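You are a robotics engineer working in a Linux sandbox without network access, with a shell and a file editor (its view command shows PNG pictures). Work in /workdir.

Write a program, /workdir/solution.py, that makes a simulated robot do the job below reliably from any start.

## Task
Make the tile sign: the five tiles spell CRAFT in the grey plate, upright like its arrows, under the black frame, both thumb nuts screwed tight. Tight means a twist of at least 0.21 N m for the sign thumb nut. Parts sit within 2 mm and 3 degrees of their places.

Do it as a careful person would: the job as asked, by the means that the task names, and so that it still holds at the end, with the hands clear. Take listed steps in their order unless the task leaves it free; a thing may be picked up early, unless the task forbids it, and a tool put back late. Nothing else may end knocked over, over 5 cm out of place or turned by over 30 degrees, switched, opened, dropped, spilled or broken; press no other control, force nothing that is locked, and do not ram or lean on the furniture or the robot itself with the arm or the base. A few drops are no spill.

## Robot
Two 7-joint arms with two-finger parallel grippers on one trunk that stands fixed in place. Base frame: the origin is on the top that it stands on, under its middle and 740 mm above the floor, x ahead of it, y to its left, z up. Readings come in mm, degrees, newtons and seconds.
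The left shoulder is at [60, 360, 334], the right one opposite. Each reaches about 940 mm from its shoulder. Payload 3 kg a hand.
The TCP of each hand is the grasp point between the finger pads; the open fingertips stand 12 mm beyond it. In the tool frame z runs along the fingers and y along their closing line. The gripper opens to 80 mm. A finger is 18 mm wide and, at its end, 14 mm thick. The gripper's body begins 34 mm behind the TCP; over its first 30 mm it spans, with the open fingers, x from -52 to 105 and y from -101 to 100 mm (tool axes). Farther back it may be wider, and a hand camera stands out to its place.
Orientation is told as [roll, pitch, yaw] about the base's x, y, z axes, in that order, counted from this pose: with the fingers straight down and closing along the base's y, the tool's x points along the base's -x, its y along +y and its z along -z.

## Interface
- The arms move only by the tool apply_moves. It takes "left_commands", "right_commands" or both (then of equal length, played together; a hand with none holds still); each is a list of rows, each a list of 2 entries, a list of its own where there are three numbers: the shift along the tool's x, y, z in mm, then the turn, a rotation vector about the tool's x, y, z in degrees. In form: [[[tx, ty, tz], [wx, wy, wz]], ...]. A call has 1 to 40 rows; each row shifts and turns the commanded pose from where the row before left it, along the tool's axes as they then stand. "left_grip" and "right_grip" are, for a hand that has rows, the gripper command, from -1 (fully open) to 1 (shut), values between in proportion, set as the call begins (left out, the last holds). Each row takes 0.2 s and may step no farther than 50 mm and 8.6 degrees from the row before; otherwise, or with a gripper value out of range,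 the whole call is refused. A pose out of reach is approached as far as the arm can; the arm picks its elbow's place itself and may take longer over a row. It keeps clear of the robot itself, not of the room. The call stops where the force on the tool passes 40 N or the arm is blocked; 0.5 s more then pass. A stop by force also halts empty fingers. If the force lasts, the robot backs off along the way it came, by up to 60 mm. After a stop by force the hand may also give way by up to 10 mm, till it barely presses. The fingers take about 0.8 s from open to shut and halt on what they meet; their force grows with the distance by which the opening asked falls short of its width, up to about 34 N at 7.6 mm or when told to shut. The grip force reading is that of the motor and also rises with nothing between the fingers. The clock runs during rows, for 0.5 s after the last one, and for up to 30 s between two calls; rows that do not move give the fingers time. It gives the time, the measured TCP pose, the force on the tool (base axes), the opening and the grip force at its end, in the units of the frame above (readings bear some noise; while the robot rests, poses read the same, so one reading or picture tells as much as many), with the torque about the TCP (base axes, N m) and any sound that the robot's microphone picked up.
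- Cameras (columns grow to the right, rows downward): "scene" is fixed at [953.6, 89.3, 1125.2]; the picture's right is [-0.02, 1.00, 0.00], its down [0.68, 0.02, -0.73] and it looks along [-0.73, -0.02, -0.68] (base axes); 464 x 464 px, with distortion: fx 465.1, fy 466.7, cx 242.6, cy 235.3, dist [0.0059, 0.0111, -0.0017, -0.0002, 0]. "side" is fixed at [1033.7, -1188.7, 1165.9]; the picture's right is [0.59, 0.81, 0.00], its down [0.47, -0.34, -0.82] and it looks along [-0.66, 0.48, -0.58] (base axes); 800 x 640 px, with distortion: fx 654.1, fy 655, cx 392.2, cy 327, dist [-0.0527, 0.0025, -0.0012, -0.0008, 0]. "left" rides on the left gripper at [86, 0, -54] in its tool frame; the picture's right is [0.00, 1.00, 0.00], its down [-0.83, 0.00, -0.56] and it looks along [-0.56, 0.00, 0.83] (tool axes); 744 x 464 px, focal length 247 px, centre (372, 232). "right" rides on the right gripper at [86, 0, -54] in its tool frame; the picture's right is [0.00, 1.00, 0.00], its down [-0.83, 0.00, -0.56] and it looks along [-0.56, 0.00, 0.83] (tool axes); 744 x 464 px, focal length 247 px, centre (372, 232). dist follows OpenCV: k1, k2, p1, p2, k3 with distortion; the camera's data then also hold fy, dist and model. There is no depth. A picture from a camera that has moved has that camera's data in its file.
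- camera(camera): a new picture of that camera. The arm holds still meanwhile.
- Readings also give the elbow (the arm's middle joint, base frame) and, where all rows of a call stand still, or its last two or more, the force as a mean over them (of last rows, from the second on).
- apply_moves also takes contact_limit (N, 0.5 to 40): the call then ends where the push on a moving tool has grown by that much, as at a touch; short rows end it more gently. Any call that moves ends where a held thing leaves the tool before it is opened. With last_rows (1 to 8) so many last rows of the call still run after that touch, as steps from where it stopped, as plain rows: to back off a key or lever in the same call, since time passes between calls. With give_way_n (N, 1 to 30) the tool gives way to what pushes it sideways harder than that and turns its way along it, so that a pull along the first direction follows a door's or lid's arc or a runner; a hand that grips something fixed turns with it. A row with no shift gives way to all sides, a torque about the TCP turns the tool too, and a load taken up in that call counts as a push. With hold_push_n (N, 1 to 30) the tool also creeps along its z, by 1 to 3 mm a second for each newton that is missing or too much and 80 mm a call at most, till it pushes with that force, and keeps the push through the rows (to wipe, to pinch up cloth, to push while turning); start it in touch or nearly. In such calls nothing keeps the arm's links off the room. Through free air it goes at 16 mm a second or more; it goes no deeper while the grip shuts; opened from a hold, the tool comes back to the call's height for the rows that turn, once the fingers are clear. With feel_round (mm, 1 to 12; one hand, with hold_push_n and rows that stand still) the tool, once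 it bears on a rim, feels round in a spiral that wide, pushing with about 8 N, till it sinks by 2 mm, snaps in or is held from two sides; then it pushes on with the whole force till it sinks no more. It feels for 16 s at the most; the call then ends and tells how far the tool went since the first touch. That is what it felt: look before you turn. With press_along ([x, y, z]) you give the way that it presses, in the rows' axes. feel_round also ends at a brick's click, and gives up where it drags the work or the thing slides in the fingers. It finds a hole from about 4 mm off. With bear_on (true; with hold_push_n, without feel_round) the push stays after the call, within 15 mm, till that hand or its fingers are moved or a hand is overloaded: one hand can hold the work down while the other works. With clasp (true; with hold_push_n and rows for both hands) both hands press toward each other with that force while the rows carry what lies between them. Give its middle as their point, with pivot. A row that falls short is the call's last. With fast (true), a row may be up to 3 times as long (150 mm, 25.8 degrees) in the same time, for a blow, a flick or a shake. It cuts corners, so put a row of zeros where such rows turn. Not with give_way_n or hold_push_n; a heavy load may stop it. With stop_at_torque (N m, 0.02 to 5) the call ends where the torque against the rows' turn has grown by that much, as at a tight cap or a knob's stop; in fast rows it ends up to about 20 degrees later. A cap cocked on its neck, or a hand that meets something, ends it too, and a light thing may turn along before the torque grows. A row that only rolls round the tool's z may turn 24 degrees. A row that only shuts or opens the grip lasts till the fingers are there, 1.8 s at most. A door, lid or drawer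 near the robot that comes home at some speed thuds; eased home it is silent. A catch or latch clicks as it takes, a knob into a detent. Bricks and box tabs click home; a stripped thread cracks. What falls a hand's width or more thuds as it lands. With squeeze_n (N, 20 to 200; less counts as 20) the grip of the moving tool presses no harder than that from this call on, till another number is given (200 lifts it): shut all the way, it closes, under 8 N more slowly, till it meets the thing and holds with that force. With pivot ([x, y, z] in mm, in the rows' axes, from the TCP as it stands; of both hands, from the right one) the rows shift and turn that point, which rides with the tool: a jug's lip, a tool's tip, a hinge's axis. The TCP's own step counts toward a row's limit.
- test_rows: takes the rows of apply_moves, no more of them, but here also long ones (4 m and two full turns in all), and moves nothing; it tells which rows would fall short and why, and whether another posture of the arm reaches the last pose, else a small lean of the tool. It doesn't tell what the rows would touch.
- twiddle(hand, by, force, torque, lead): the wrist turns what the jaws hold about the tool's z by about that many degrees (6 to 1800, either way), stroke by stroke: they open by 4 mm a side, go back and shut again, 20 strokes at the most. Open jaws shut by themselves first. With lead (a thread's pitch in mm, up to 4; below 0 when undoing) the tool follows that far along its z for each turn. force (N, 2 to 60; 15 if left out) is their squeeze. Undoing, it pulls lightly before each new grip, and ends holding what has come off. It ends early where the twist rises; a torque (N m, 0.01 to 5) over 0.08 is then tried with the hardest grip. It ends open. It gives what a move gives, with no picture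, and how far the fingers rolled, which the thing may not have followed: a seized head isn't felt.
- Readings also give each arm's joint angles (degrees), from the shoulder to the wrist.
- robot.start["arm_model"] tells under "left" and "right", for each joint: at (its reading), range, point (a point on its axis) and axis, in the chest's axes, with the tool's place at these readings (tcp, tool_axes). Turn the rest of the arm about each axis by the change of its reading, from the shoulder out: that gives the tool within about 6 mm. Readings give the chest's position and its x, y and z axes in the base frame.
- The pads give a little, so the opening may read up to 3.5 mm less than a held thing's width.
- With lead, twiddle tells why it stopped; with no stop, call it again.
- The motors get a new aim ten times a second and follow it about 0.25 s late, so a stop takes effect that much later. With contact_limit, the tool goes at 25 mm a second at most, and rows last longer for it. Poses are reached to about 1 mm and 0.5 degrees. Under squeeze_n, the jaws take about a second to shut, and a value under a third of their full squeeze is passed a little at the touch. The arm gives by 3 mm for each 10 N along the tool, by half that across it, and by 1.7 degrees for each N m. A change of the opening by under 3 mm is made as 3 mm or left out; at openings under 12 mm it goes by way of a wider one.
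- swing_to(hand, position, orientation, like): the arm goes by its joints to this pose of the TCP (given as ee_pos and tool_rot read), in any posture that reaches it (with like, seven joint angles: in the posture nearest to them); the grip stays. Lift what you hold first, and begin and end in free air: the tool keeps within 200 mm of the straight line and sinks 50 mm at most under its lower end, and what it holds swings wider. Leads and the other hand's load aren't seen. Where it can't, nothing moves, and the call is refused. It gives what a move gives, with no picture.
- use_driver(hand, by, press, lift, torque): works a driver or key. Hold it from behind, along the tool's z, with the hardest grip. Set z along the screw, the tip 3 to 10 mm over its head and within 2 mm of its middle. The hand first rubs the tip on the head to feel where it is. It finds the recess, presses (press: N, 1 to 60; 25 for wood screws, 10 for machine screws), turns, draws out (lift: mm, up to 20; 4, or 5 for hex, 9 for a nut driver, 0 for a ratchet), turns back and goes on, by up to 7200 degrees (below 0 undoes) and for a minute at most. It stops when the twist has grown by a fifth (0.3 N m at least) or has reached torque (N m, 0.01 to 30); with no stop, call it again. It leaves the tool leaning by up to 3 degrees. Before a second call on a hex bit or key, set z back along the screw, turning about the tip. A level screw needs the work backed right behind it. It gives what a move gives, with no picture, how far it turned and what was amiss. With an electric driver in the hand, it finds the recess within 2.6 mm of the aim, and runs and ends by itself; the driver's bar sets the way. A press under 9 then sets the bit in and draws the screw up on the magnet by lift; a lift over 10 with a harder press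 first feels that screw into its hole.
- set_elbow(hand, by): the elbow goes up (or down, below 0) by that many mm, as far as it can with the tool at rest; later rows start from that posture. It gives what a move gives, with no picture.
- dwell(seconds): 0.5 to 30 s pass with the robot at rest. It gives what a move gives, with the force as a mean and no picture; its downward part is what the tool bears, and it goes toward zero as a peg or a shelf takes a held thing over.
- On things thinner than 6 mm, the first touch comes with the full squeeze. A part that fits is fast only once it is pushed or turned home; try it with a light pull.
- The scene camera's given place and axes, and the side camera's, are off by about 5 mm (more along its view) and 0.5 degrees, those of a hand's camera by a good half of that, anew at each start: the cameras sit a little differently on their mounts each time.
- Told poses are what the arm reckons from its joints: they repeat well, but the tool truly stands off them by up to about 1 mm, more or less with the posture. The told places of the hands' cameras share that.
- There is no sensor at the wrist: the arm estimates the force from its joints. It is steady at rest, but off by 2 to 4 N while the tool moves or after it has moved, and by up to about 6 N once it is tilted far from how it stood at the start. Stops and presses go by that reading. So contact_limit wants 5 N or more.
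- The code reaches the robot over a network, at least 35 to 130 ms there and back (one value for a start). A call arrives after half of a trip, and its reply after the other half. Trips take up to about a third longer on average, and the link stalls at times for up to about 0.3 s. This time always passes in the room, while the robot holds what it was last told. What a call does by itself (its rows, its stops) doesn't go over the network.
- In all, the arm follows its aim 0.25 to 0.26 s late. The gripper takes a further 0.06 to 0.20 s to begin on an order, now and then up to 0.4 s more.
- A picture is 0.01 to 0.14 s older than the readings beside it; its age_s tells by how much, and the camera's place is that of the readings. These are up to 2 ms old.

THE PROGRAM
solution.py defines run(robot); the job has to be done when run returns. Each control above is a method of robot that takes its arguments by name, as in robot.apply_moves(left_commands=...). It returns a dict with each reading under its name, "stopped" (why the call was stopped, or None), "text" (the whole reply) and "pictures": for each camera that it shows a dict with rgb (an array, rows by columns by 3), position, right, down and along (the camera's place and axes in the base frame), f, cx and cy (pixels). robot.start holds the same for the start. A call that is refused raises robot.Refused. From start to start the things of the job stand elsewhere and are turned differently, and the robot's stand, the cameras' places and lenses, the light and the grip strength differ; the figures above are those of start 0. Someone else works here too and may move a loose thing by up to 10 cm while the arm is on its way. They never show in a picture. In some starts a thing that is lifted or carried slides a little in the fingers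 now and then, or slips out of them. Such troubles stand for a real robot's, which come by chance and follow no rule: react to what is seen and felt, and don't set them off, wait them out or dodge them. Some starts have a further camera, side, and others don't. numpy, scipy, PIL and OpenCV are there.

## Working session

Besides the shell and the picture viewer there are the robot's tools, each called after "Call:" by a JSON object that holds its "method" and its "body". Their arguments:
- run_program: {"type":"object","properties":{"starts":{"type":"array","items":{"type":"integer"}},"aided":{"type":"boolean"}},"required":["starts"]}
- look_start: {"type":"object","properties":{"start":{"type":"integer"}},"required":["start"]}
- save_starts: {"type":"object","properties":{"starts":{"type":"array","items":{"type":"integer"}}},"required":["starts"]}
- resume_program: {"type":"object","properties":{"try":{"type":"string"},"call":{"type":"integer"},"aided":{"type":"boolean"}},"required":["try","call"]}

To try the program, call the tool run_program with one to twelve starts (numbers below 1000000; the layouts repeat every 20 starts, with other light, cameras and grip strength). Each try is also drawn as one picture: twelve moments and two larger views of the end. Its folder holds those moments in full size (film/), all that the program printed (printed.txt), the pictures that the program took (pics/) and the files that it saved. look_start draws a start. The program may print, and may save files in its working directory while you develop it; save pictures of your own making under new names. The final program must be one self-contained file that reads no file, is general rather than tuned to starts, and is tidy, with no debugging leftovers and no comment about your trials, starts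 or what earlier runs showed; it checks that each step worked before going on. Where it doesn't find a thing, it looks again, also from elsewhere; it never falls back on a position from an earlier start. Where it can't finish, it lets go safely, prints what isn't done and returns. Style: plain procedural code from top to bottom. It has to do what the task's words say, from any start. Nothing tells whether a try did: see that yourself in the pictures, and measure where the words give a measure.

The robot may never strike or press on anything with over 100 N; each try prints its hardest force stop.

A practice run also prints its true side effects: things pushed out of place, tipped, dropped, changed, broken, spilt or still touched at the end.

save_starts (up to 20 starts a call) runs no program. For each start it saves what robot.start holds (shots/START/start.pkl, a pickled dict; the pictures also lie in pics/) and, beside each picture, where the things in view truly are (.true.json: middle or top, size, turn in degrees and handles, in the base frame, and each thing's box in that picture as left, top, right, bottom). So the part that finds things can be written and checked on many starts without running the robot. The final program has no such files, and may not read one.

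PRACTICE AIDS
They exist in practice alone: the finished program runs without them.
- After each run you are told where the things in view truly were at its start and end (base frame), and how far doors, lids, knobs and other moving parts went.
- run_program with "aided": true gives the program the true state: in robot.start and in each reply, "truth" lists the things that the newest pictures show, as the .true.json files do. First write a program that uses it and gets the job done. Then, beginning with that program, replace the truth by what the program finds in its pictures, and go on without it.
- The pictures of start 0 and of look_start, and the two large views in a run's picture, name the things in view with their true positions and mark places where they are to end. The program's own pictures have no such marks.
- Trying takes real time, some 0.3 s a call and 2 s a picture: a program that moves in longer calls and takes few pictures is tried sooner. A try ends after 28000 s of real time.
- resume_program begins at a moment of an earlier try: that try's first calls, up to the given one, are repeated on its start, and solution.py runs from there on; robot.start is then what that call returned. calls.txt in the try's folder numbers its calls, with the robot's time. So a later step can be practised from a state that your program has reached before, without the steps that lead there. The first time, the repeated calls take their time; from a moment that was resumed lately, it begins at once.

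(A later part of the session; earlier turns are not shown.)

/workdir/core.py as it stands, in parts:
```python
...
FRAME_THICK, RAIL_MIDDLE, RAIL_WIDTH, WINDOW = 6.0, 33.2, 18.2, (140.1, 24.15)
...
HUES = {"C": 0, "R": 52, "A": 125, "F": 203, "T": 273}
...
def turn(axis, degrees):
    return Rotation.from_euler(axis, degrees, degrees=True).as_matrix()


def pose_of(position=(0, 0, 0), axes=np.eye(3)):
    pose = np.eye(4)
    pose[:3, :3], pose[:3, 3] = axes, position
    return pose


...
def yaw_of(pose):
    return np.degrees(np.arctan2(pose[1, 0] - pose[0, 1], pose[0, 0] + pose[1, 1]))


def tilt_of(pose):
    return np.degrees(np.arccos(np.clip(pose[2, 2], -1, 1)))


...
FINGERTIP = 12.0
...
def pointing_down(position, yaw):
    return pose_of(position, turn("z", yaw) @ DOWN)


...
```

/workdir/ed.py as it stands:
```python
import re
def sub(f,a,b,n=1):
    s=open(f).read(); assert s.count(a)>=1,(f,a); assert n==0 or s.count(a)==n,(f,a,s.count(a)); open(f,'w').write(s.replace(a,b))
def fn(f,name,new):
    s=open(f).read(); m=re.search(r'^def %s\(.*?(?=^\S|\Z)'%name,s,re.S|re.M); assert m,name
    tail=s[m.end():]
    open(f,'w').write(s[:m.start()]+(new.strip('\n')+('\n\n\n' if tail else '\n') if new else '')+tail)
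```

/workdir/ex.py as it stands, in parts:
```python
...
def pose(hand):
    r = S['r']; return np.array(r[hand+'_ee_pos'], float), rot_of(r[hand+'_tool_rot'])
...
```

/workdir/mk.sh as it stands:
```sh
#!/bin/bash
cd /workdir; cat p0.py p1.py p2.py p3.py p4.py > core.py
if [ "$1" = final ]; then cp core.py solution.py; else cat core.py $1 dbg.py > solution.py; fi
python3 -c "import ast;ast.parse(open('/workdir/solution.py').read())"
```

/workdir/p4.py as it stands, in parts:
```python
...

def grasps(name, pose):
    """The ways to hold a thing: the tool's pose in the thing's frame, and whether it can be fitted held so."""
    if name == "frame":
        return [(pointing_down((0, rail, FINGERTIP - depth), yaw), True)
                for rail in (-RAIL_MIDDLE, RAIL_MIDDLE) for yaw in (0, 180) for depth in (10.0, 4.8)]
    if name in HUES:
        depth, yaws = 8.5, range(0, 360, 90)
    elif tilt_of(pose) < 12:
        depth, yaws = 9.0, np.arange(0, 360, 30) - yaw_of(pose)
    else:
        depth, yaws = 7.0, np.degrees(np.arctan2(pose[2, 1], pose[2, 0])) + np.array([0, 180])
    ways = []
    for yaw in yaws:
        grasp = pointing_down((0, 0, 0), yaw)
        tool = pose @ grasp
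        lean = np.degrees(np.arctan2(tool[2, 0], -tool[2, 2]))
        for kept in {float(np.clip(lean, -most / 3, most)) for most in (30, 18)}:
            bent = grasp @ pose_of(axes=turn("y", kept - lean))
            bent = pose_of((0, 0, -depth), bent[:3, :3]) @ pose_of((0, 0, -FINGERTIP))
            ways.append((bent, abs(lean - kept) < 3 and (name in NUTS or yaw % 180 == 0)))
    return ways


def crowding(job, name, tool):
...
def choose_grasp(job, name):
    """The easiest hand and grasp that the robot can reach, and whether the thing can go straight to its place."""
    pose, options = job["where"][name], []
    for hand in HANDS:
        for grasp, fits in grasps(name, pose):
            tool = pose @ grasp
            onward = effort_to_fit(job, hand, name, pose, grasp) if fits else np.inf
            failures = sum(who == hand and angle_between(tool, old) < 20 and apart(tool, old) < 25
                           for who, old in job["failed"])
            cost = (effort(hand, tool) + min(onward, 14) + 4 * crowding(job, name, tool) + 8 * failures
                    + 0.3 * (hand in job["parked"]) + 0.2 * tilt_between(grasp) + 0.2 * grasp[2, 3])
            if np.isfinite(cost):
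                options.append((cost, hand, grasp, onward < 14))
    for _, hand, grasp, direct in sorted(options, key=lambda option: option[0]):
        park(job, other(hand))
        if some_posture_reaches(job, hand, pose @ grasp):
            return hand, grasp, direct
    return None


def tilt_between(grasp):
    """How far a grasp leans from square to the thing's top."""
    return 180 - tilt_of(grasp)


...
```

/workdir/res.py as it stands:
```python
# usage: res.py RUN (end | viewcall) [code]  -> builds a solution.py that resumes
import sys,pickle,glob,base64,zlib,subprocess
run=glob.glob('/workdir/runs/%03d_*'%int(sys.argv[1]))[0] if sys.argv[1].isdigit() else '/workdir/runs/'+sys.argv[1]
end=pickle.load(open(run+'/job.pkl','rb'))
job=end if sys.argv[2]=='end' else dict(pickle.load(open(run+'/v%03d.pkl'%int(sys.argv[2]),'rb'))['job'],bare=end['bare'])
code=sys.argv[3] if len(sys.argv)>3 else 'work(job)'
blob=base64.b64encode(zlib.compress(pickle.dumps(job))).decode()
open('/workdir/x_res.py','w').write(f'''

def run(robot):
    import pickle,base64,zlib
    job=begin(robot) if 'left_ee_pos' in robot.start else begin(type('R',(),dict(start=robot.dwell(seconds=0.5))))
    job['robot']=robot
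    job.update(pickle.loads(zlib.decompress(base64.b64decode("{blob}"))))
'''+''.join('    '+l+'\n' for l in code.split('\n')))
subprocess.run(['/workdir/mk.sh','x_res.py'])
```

View /workdir/v/a.png

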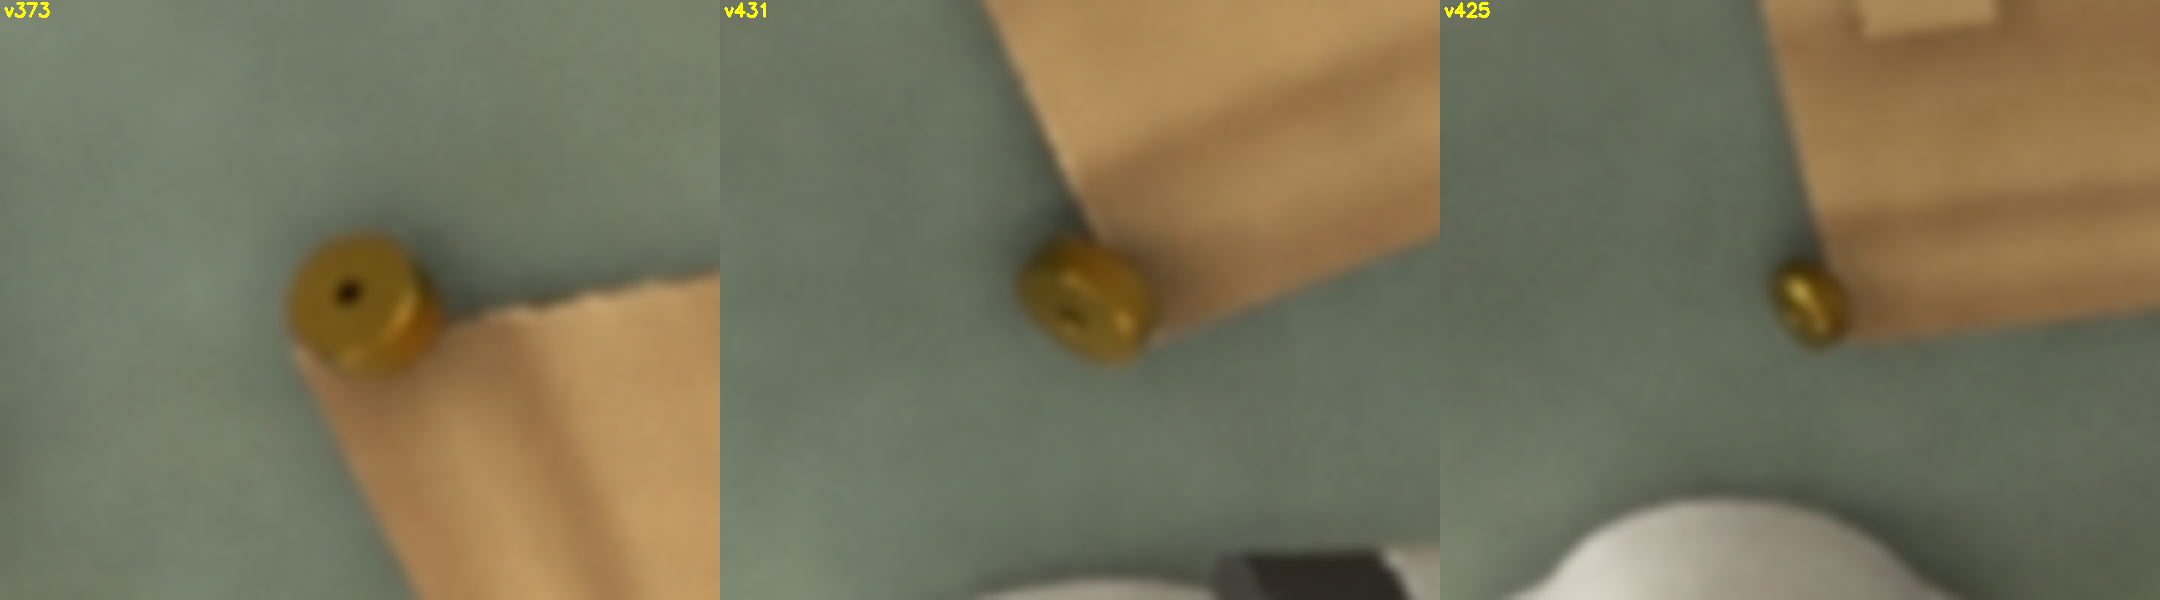

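View /workdir/runs/030_start18/film.png

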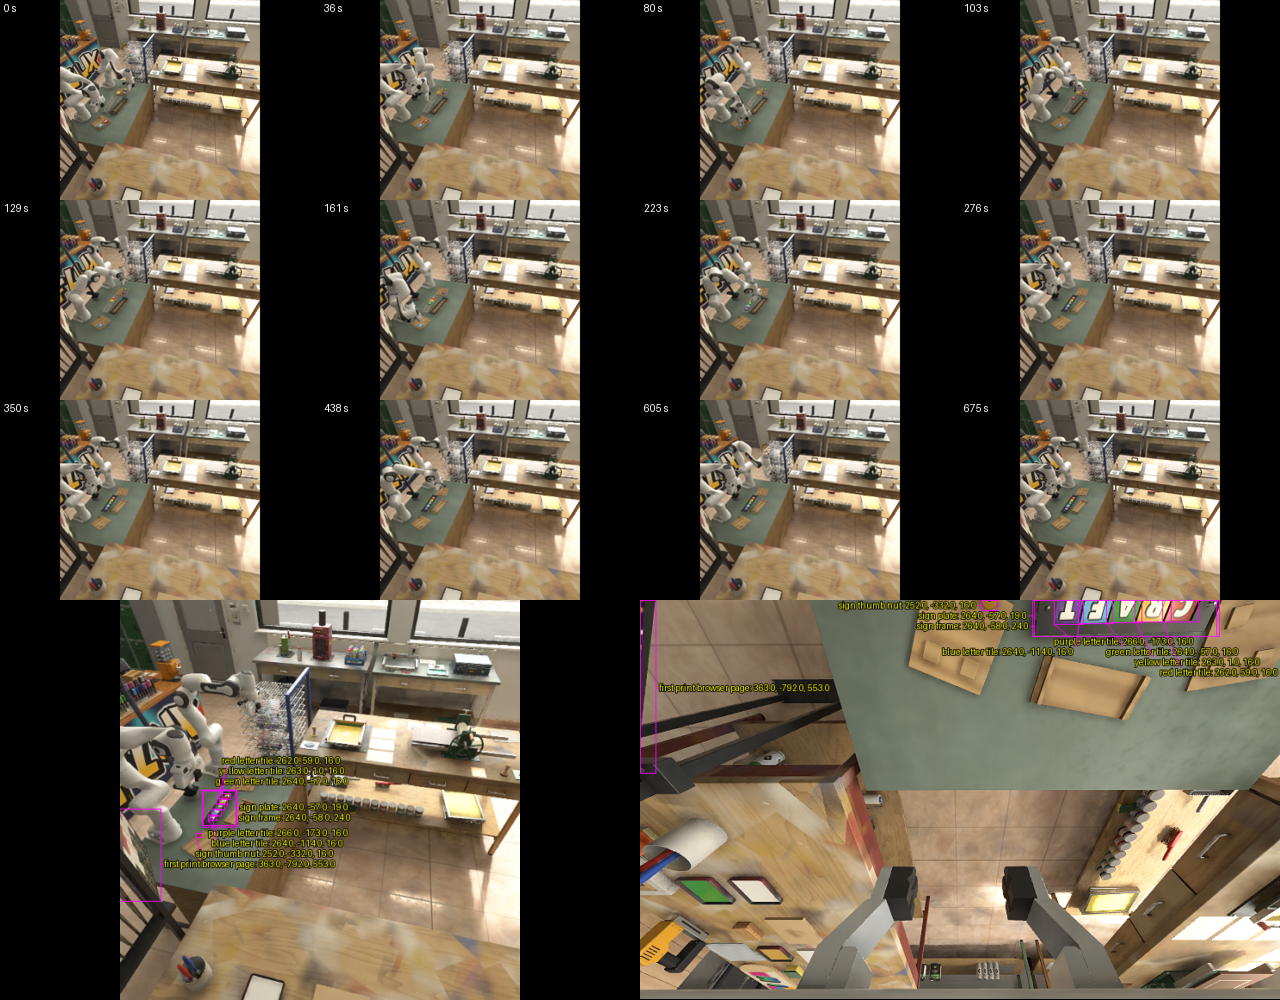

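```bash
cd /workdir && ./lg 030_start18 | grep -n 'REFUSED' | wc -l; tail -5 runs/030_start18/calls.txt | cut -c1-200; python3 res.py 030_start18 431 "job['where']['first nut']=pose=pose_of((236.5,331,18.5),turn('z',78)@turn('y',48)@turn('z',-78))
job['aim']={h:tool_pose(job,h) for h in HANDS}
job['parked']=set()
park(job,'left'); park(job,'right')
base=np.degrees(np.arctan2(pose[2,1],pose[2,0]))
for flip in (0,180):
  for phi in (-36,-24,-12,0,12,24,36):
    for kept in (30,15,0,-15):
      g=pointing_down((0,0,0),base+flip+phi); t=pose@g
      lean=np.degrees(np.arctan2(t[2,0],-t[2,2]))
      k=kept*np.sign(lean)
      b=g@pose_of(axes=turn('y',k-lean)); b=pose_of((0,0,-7),b[:3,:3])@pose_of((0,0,-12))
      tool=pose@b; e=effort('right',tool)
      r=robot.test_rows(right_commands=rows_along(job['aim']['right'],[tool],2000.,200.))['text'] if np.isfinite(e) else 'inf'
      print(flip,phi,int(k),_f(tool),'%.1f %.1f %.1f'%(e,effort('left',tool),crowding(job,'first nut',tool)),'NO' if 'no clear posture' in r else 'inf' if r=='inf' else 'ok')"
```

```text
2
430 669.7 s swing_to
431 669.8 s test_rows
432 669.9 s test_rows
433 670.0 s test_rows
434 675.2 s swing_to
```

Call:
{"method": "resume_program", "body": {"try": "030_start18", "call": 208}}

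```text
start 18: the program ran to its end; ended at 281 s after 40 calls; force stops 0; side effects: none; picture: runs/031_start18/film.png
truly, at the start (base frame, mm): sign plate middle [264.0, -57.0, 19.0], turned -89.0 degrees; purple letter tile middle [367.0, 206.0, 20.0], turned -80.0 degrees; green letter tile middle [353.0, 294.0, 20.0], turned 10.0 degrees; yellow letter tile middle [279.0, 191.0, 20.0], turned -80.0 degrees; red letter tile middle [368.0, -369.0, 20.0], turned 160.0 degrees; blue letter tile middle [337.0, -454.0, 20.0], turned -110.0 degrees; sign frame middle [415.0, -73.0, 23.0], turned -100.0 degrees; sign thumb nut middle [235.0, 326.0, 13.0], turned 45.0 degrees; sign thumb nut middle [252.0, -332.0, 16.0], turned 128.0 degrees; frame rest board middle [415.0, -73.0, 10.0], turned -100.0 degrees; right tile board middle [311.0, -396.0, 8.0], turned -110.0 degrees; first print browser page middle [363.0, -792.0, 553.0], turned to -44.0 degrees (shut -55.0, open 55.0); left tile board middle [316.0, 243.0, 8.0], turned -80.0 degrees
truly, at the end (base frame, mm): sign plate middle [264.0, -57.0, 19.0], turned -89.0 degrees; purple letter tile middle [266.0, -173.0, 16.0], turned -89.0 degrees; green letter tile middle [264.0, -57.0, 16.0], turned -89.0 degrees; yellow letter tile middle [263.0, 1.0, 16.0], turned -89.0 degrees; red letter tile middle [262.0, 58.0, 16.0], turned -89.0 degrees; blue letter tile middle [265.0, -115.0, 16.0], turned -89.0 degrees; sign frame middle [264.0, -58.0, 24.0], turned -89.0 degrees; sign thumb nut middle [235.0, 326.0, 13.0], turned 44.0 degrees; sign thumb nut middle [252.0, -332.0, 16.0], turned 128.0 degrees; first print browser page middle [363.0, -792.0, 553.0], turned to -44.0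 degrees (shut -55.0, open 55.0)
truly, parts that move: first print browser page turns from -55 (shut) to 55 (open) degrees: -44 at the start, -44 to -44 on the way, -44 at the end
                                                                                                                                                                                                                                                                                                                                                                                                                                                                                                                                                                                                                                                                                                                                                                                                                                                                                                                                                                                                                                                                                                                                                                                                                                                                                                                                                                                                                                                                                                                                                                                                                                                                                                                                                                                                                                                                                                                                                                                                                                                                                                                                                                                                                                                                                                          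                                                                                                                                                                                                                                  
END ['C', 'R', 'A', 'F', 'T', 'frame'] {} 2 calls 14 s
```

```bash
cd /workdir && ./lg 031_start18 | grep -v '^ *$' | head -70
```

```text
#1 274s l swing T[429.9 390.2 540.1|0.2 t0.1] w80.1 q [ -4 -32   0 119   0  93  -4] F [0.0, -0.1, -0.5] M0.23 G0  
#2 278s r swing T[429.7 -389.8 540.0|-0.3 t0.3] w30.0 q [ -3 -32  -1 119   0  93  -4] F [-0.1, -0.1, 0.7] M-0.10 G0  
0 -36 -30 T[235.5 333.4 23.2|-127.9 t38.8] inf inf 57.3 inf
0 -36 -15 T[233.3 331.5 24.2|-127.9 t29.7] inf inf 30.3 inf
0 -36 0 T[231.3 329.1 24.6|-127.9 t25.9] 32.6 inf 4.5 NO
0 -36 15 T[229.5 326.6 24.2|-127.9 t29.7] 32.6 inf 18.0 NO
0 -24 -30 T[235.5 332.7 23.7|-118.6 t34.4] inf inf 44.5 inf
0 -24 -15 T[233.8 330.3 24.9|-118.6 t23.0] 34.4 inf 16.0 NO
0 -24 0 T[232.2 327.6 25.3|-118.6 t17.6] 32.4 inf 0.0 NO
0 -24 15 T[230.9 324.9 24.9|-118.6 t23.0] 32.4 inf 2.9 NO
0 -12 -30 T[236.0 332.1 24.1|-110.1 t31.2] inf inf 30.1 inf
0 -12 -15 T[234.8 329.4 25.3|-110.1 t17.4] 32.7 inf 0.6 NO
0 -12 0 T[233.7 326.5 25.7|-110.1 t8.9] 32.1 inf 0.0 NO
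0 -12 15 T[232.7 323.6 25.3|-110.1 t17.4] 32.1 inf 0.0 NO
0 0 -30 T[236.7 331.8 24.2|-102.0 t30.0] inf inf 14.8 inf
0 0 -15 T[236.1 328.9 25.4|-102.0 t15.0] 32.3 inf 0.0 NO
0 0 0 T[235.4 325.9 25.8|-102.0 t0.0] 32.0 inf 0.0 NO
0 0 15 T[234.8 322.9 25.4|-102.0 t15.0] 31.9 inf 0.0 NO
0 12 -30 T[237.4 331.8 24.1|-93.9 t31.2] inf inf 30.1 inf
0 12 -15 T[237.4 328.9 25.3|-93.9 t17.4] 26.2 inf 0.6 NO
0 12 0 T[237.3 325.8 25.7|-93.9 t8.9] 26.0 inf 0.0 NO
0 12 15 T[237.0 322.7 25.3|-93.9 t17.4] 24.4 inf 0.0 NO
0 24 -30 T[238.1 332.1 23.7|-85.4 t34.4] inf inf 44.5 inf
0 24 -15 T[238.7 329.3 24.9|-85.4 t23.0] 24.7 inf 16.0 NO
0 24 0 T[239.0 326.2 25.3|-85.4 t17.6] 16.8 inf 0.0 NO
0 24 15 T[239.2 323.1 24.9|-85.4 t23.0] 10.3 inf 2.9 ok
0 36 -30 T[238.4 332.8 23.2|-76.1 t38.8] inf inf 57.3 inf
0 36 -15 T[239.6 330.1 24.2|-76.1 t29.7] inf inf 30.3 inf
0 36 0 T[240.5 327.2 24.6|-76.1 t25.9] 5.4 inf 4.5 ok
0 36 15 T[241.1 324.1 24.2|-76.1 t29.7] 3.8 4.5 18.0 ok
180 -36 30 T[235.5 333.4 23.2|52.1 t38.8] inf inf 33.4 inf
180 -36 15 T[233.3 331.5 24.2|52.1 t29.7] inf inf 18.0 inf
180 -36 0 T[231.3 329.1 24.6|52.1 t25.9] 32.6 inf 4.5 NO
180 -36 -15 T[229.5 326.6 24.2|52.1 t29.7] 32.6 inf 30.3 NO
180 -24 30 T[235.5 332.7 23.7|61.4 t34.4] inf inf 19.2 inf
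180 -24 15 T[233.8 330.3 24.9|61.4 t23.0] 34.4 inf 2.9 NO
180 -24 0 T[232.2 327.6 25.3|61.4 t17.6] 32.3 inf 0.0 NO
180 -24 -15 T[230.9 324.9 24.9|61.4 t23.0] 32.4 inf 16.0 NO
180 -12 30 T[236.0 332.1 24.1|69.9 t31.2] inf inf 4.0 inf
180 -12 15 T[234.8 329.4 25.3|69.9 t17.4] 32.6 inf 0.0 NO
180 -12 0 T[233.7 326.5 25.7|69.9 t8.9] 32.1 inf 0.0 NO
180 -12 -15 T[232.7 323.6 25.3|69.9 t17.4] 32.1 inf 0.6 NO
180 0 30 T[236.7 331.8 24.2|78.0 t30.0] inf inf 0.0 inf
180 0 15 T[236.1 328.9 25.4|78.0 t15.0] 32.2 inf 0.0 NO
180 0 0 T[235.4 325.9 25.8|78.0 t0.0] 31.9 inf 0.0 NO
180 0 -15 T[234.8 322.9 25.4|78.0 t15.0] 31.8 inf 0.0 NO
180 12 30 T[237.4 331.8 24.1|86.1 t31.2] inf inf 4.0 inf
180 12 15 T[237.4 328.9 25.3|86.1 t17.4] 25.9 inf 0.0 NO
180 12 0 T[237.3 325.8 25.7|86.1 t8.9] 25.7 inf 0.0 NO
180 12 -15 T[237.0 322.7 25.3|86.1 t17.4] 24.0 inf 0.6 NO
180 24 30 T[238.1 332.1 23.7|94.6 t34.4] inf inf 19.2 inf
180 24 15 T[238.7 329.3 24.9|94.6 t23.0] 23.6 inf 2.9 NO
180 24 0 T[239.0 326.2 25.3|94.6 t17.6] 16.0 inf 0.0 NO
180 24 -15 T[239.2 323.1 24.9|94.6 t23.0] 9.4 inf 16.0 ok
180 36 30 T[238.4 332.8 23.2|103.9 t38.8] inf inf 33.4 inf
180 36 15 T[239.6 330.1 24.2|103.9 t29.7] inf inf 18.0 inf
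180 36 0 T[240.5 327.2 24.6|103.9 t25.9] 3.5 inf 4.5 ok
180 36 -15 T[241.1 324.1 24.2|103.9 t29.7] 2.1 4.6 30.3 ok
END ['C', 'R', 'A', 'F', 'T', 'frame'] {} 2 calls 14 s
```

```bash
cd /workdir && cat > e9.py <<'E'
from ed import *
fn('p4.py','grasps','''def grasps(name, pose):
    """The ways to hold a thing: the tool's pose in the thing's frame, and whether it can be fitted held so."""
    if name == "frame":
        return [(pointing_down((0, rail, FINGERTIP - depth), yaw), True)
                for rail in (-RAIL_MIDDLE, RAIL_MIDDLE) for yaw in (0, 180) for depth in (10.0, 4.8)]
    if name in HUES:
        depth, yaws = 8.5, [(yaw, yaw % 180 == 0) for yaw in range(0, 360, 90)]
    elif tilt_of(pose) < 12:
        depth, yaws = 9.0, [(yaw - yaw_of(pose), True) for yaw in range(0, 360, 30)]
    else:
        uphill = np.degrees(np.arctan2(pose[2, 1], pose[2, 0]))
        depth, yaws = 7.0, [(uphill + half + skew, skew == 0) for half in (0, 180) for skew in range(-40, 41, 8)]
    ways = []
    for yaw, square in yaws:
        grasp = pointing_down((0, 0, 0), yaw)
        tool = pose @ grasp
        lean = np.degrees(np.arctan2(tool[2, 0], -tool[2, 2]))
        for kept in {float(np.clip(lean, -most / 3, most)) for most in (30, 18, 6)}:
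            bent = grasp @ pose_of(axes=turn("y", kept - lean))
            bent = pose_of((0, 0, -depth), bent[:3, :3]) @ pose_of((0, 0, -FINGERTIP))
            ways.append((bent, square and abs(lean - kept) < 3))
    return ways
''')
sub('p4.py','''                    + 0.3 * (hand in job["parked"]) + 0.2 * tilt_between(grasp) + 0.2 * grasp[2, 3])''',
'''                    + 0.3 * (hand in job["parked"]) + 0.2 * tilt_between(grasp) + 0.2 * grasp[2, 3] + 8 * abs(tool[2, 1]))''')
E
python3 e9.py; python3 res.py 030_start18 431 "job['aim']={h:tool_pose(job,h) for h in HANDS}
job['parked']=set(); job['failed']=[]
job['where']['first nut']=pose_of((236.5,331,18.5),turn('z',78)@turn('y',48)@turn('z',-78))
assemble(job)
for hand in HANDS: park(job,hand)"
```

```text
(no output)
```

Call:
{"method": "resume_program", "body": {"try": "030_start18", "call": 208}}

```text
start 18: the program ran to its end; ended at 582 s after 181 calls; force stops 0; side effects: none; picture: runs/032_start18/film.png
truly, at the start (base frame, mm): sign plate middle [264.0, -57.0, 19.0], turned -89.0 degrees; purple letter tile middle [367.0, 206.0, 20.0], turned -80.0 degrees; green letter tile middle [353.0, 294.0, 20.0], turned 10.0 degrees; yellow letter tile middle [279.0, 191.0, 20.0], turned -80.0 degrees; red letter tile middle [368.0, -369.0, 20.0], turned 160.0 degrees; blue letter tile middle [337.0, -454.0, 20.0], turned -110.0 degrees; sign frame middle [415.0, -73.0, 23.0], turned -100.0 degrees; sign thumb nut middle [235.0, 326.0, 13.0], turned 45.0 degrees; sign thumb nut middle [252.0, -332.0, 16.0], turned 128.0 degrees; frame rest board middle [415.0, -73.0, 10.0], turned -100.0 degrees; right tile board middle [311.0, -396.0, 8.0], turned -110.0 degrees; first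 print browser page middle [363.0, -792.0, 553.0], turned to -44.0 degrees (shut -55.0, open 55.0); left tile board middle [316.0, 243.0, 8.0], turned -80.0 degrees
truly, at the end (base frame, mm): sign plate middle [264.0, -57.0, 19.0], turned -90.0 degrees; purple letter tile middle [265.0, -173.0, 16.0], turned -90.0 degrees; green letter tile middle [264.0, -58.0, 16.0], turned -89.0 degrees; yellow letter tile middle [264.0, 0.0, 16.0], turned -90.0 degrees; red letter tile middle [263.0, 58.0, 16.0], turned -90.0 degrees; blue letter tile middle [265.0, -115.0, 16.0], turned -89.0 degrees; sign frame middle [264.0, -58.0, 24.0], turned -90.0 degrees; sign thumb nut middle [265.0, -217.0, 34.0], turned -170.0 degrees; sign thumb nut middle [263.0, 103.0, 34.0], turned 118.0 degrees; first print browser page middle [363.0, -792.0, 553.0], turned to -44.0 degrees (shut -55.0, open 55.0)
truly, parts that move: first print browser page turns from -55 (shut) to 55 (open) degrees: -44 at the start, -44 to -44 on the way, -44 at the end
                                                                                                                                                                                                                                                                                                                                                                                                                                                                                                                                                                                                                                                                                                                                                                                                                                                                                                                                                                                                                                                                                                                                                                                                                                                                                                                                                                                                 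                                                                                                                                                                                                                                                                                                                                                                                                                                                                                                                                                                                                                                                                                                                                                                                                                                                                                                                                                                                                                                                                             
END ['C', 'R', 'A', 'F', 'T', 'frame', 'first nut', 'second nut'] {'first nut': 1, 'second nut': -1} 181 calls 352 s
```

```bash
cd /workdir && ./lg 032_start18 170 | grep -v '^ *$' | grep -v '^ *fit' | head -60; ./lq 032_start18 | grep -i 'twist\|tighten\|screw_down'
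```

```text
>bring  first nut  
 >pick_up  first nut
   #1 274s l swing T[429.9 390.2 540.1|0.2 t0.1] w80.1 q [ -4 -32   0 119   0  93  -4] F [-0.1, 0.0, -0.5] M0.24 G0  
   #2 test right hand would fall short: row 1 (row 1: the arm would meet the robot's body; short by 17.0 mm and 4.0 degrees; no clear posture reaches the last pose from h
   #3 test right hand would fall short: row 1 (row 1: the arm would meet the robot's body; short by 24.0 mm and 6.0 degrees; no clear posture reaches the last pose from h
   #4 test right hand would fall short: row 1 (row 1: the arm would meet the robot's body; short by 29.0 mm and 7.0 degrees; no clear posture reaches the last pose from h
  choose_grasp  first nut = (right T[2.7 -7.4 2.0|-70.0 t41.3] False) 
  #6 276s r apply T[264.9 -57.3 134.9|-179.0 t0.1] w42.0 q [  48   -7    8  163    3   24 -127] F [1.9, 0.9, 0.7] M0.09 G0  
  #7 279s r swing T[334.1 276.0 134.3|-79.4 t23.3] w42.0 q [  25   70   64   71  -40   83 -199] F [-1.6, -1.5, -0.7] M-0.19 G0  
  #9 281s r apply T[256.4 331.8 65.9|-79.4 t23.3] w42.0 q [  38   78   60   62  -41   78 -196] F [-1.1, -0.2, 0.9] M-0.18 G0  
  spot  first nut v10 [236.5 331.   18.5] 25 = P[235.0 331.3 16.5|-3.3 t46.1] 
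 pick_up  = None 
 >pick_up  first nut
  choose_grasp  first nut = (right T[4.2 -6.0 2.5|125.2 t37.5] False) 
  #12 282s r apply T[256.5 331.7 65.9|-79.4 t23.3] w42.0 q [  38   78   60   62  -41   78 -196] F [-0.8, 0.3, 0.9] M-0.19 G0  
  #13 284s r apply T[333.6 275.8 135.7|-79.3 t23.3] w42.0 q [  25   70   63   71  -39   82 -199] F [0.2, 1.8, -0.3] M-0.12 G0  
  #14 288s r swing T[334.5 279.1 135.2|114.8 t18.0] w42.0 q [ 60  50   8  69   0  78 -50] F [0.2, -2.3, -1.3] M-0.20 G0  
  #16 289s r apply T[247.8 338.8 65.9|114.9 t18.0] w42.0 q [ 67  64  10  56   0  77 -43] F [0.7, -0.9, -0.7] M-0.29 G0  
  spot  first nut v17 [234.98 331.3   16.48] 25 = None 
  spot  first nut v17 [234.98 331.3   16.48] 140 = None 
  #19 295s r apply T[248.6 338.5 65.6|164.9 t17.9] w42.0 q [ 50  83  68  49 -70  96 -71] F [-0.8, -0.5, 0.7] M0.02 G0  
  spot  first nut v20 [234.98 331.3   16.48] 25 = P[233.4 331.7 15.3|-3.0 t47.1] 
  #22 298s r apply T[248.1 340.2 65.6|114.7 t19.2] w42.0 q [ 45  86  72  48 -61  93 -25] F [-1.6, 0.0, 0.8] M-0.06 G0  
  #24 299s r apply T[240.2 333.1 34.9|114.8 t19.2] w42.0 q [ 43  87  71  53 -62  89 -24] F [-0.7, 0.0, 3.1] M0.03 G0  
  #25 300s r apply T[237.8 329.4 23.3|114.8 t19.1] w42.0 q [ 43  86  67  55 -58  86 -24] F [0.2, -1.6, 2.6] M-0.08 G0  
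  #26 301s r apply T[236.6 329.6 22.5|114.7 t19.4] w28.8 q [ 43  86  67  55 -58  86 -24] F [-1.8, -0.8, 1.6] M0.07 G30 [] 
 pick_up  = (right False) 
 >set_down  right
  #28 305s r apply T[487.1 191.0 65.8|114.8 t7.8] w28.8 q [  1  75  67  89 -69  61 -32] F [-0.8, -0.3, -0.8] M-0.06 G30  
  #29 306s r apply T[487.1 190.4 37.2|114.9 t7.8] w28.8 q [  2  78  66  88 -71  60 -32] F [-0.4, -0.9, 0.7] M0.05 G30  
   #30 308s r apply T[487.6 191.2 21.3|114.9 t7.8] w28.8 q [  3  79  64  87 -72  59 -33] F [-0.4, -0.3, 1.7] M-0.01 G30  STOP row 7 (right hand): touch was asked; the com
  sink  right 18.40 = 2.90 
  #31 309s r apply T[486.5 190.8 21.2|114.9 t8.3] w40.8 q [  3  79  64  87 -72  58 -33] F [-0.2, -2.5, 0.5] M-0.08 G0  
  #32 311s r apply T[489.5 184.8 65.4|114.9 t8.3] w40.8 q [  0  75  67  90 -69  60 -33] F [-0.4, -1.0, 0.4] M-0.09 G0  
 set_down  = None 
 >pick_up  first nut
  choose_grasp  first nut = (right T[0.0 0.0 5.0|125.0 t0.0] True) 
  #34 312s r apply T[489.5 184.9 65.8|114.9 t8.3] w40.8 q [  0  75  67  90 -69  60 -33] F [0.4, -0.6, 0.6] M-0.03 G0  
  #36 314s r apply T[472.9 222.3 66.0|114.8 t29.4] w40.8 q [ 35  75  53  57 -71  95 -32] F [-0.3, -1.1, -1.3] M0.04 G0  
  spot  first nut v37 [485.49 195.72  14.88] 25 = P[489.7 187.4 16.1|0.0 t0.0] 
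 pick_up  = None 
 >pick_up  first nut
   #38 316s r apply T[473.4 221.9 135.6|114.8 t29.6] w40.8 q [ 34  69  56  58 -70 100 -34] F [1.0, -1.1, -1.7] M-0.08 G0  
   #39 320s r swing T[430.1 -390.6 539.6|-0.2 t0.2] w40.8 q [ -4 -32  -1 119   0  93  -4] F [-0.3, 0.2, 1.7] M-0.04 G0  
  choose_grasp  first nut = (left T[0.0 0.0 3.0|-60.0 t0.0] True) 
  #41 321s l apply T[429.9 390.4 539.8|0.2 t0.1] w42.0 q [ -4 -32   0 119   0  93  -4] F [0.2, 0.8, 0.0] M0.18 G0  
  #42 323s l swing T[489.7 187.6 134.8|-59.7 t0.2] w42.0 q [ 18   6   4 145  -1  29 -37] F [-0.1, 0.7, 0.8] M0.20 G0  
  #44 324s l apply T[489.1 187.1 66.0|-60.2 t0.2] w42.0 q [ 18  18   4 144  -4  19 -36] F [0.6, 0.8, 0.6] M0.20 G0  
  spot  first nut v45 [489.69 187.35  16.12] 25 = P[489.6 187.0 14.9|0.0 t0.0] 
  #47 326s l apply T[489.2 187.2 66.1|-60.2 t0.2] w42.0 q [ 18  18   4 144  -4  19 -36] F [0.4, 0.9, 0.7] M0.20 G0  
  #49 328s l apply T[489.5 186.7 31.5|-60.2 t0.2] w42.0 q [ 18  24   3 142  -5  14 -35] F [-1.0, -0.8, 0.6] M0.08 G0  
  #50 329s l apply T[489.9 187.1 17.7|-60.2 t0.1] w42.0 q [ 19  26   2 142  -5  13 -34] F [-0.4, -0.4, 1.2] M0.13 G0  
  #51 330s l apply T[490.2 187.0 17.6|-60.2 t0.2] w28.5 q [ 19  26   2 142  -5  13 -34] F [-0.1, -0.2, 0.9] M0.10 G30 [] 
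 pick_up  = (left True) 
 >set_nut  left
   #53 335s l apply T[266.6 -216.7 78.9|-149.3 t0.4] w28.5 q [ 45  36  25 112 -24  37 -63] F [0.1, 1.3, -0.3] M0.14 G30  
   see_in_hand  left v54 = True T[0.4 -1.3 2.5|-60.0 t0.0]
   see_plate  v54 = True P[263.6 -58.3 11.1|-89.0 t0.0]
  sight_load  left T[266.5 -217.1 78.0|-149.3 t0.0] = True 
   #55 336s l apply T[265.9 -219.0 64.2|-147.9 t0.1] w28.5 q [ 46  38  24 111 -25  36 -61] F [0.2, 0.1, 0.9] M0.25 G30  
>tighten  first nut
 >screw_down  left T[265.3 -218.0 78.0|-115.4 t0.0]
  twist_borne  left = -0.11 
  twist_borne  left = 0.30 
 screw_down  = True 
tighten  = True 
>tighten  second nut
 >screw_down  right T[262.1 102.7 78.0|111.4 t0.0]
  twist_borne  right = 0.05 
  twist_borne  right = 0.37 
 screw_down  = True 
tighten  = True 
```

```bash
cd /workdir && ./mk.sh
```

```text
(no output)
```

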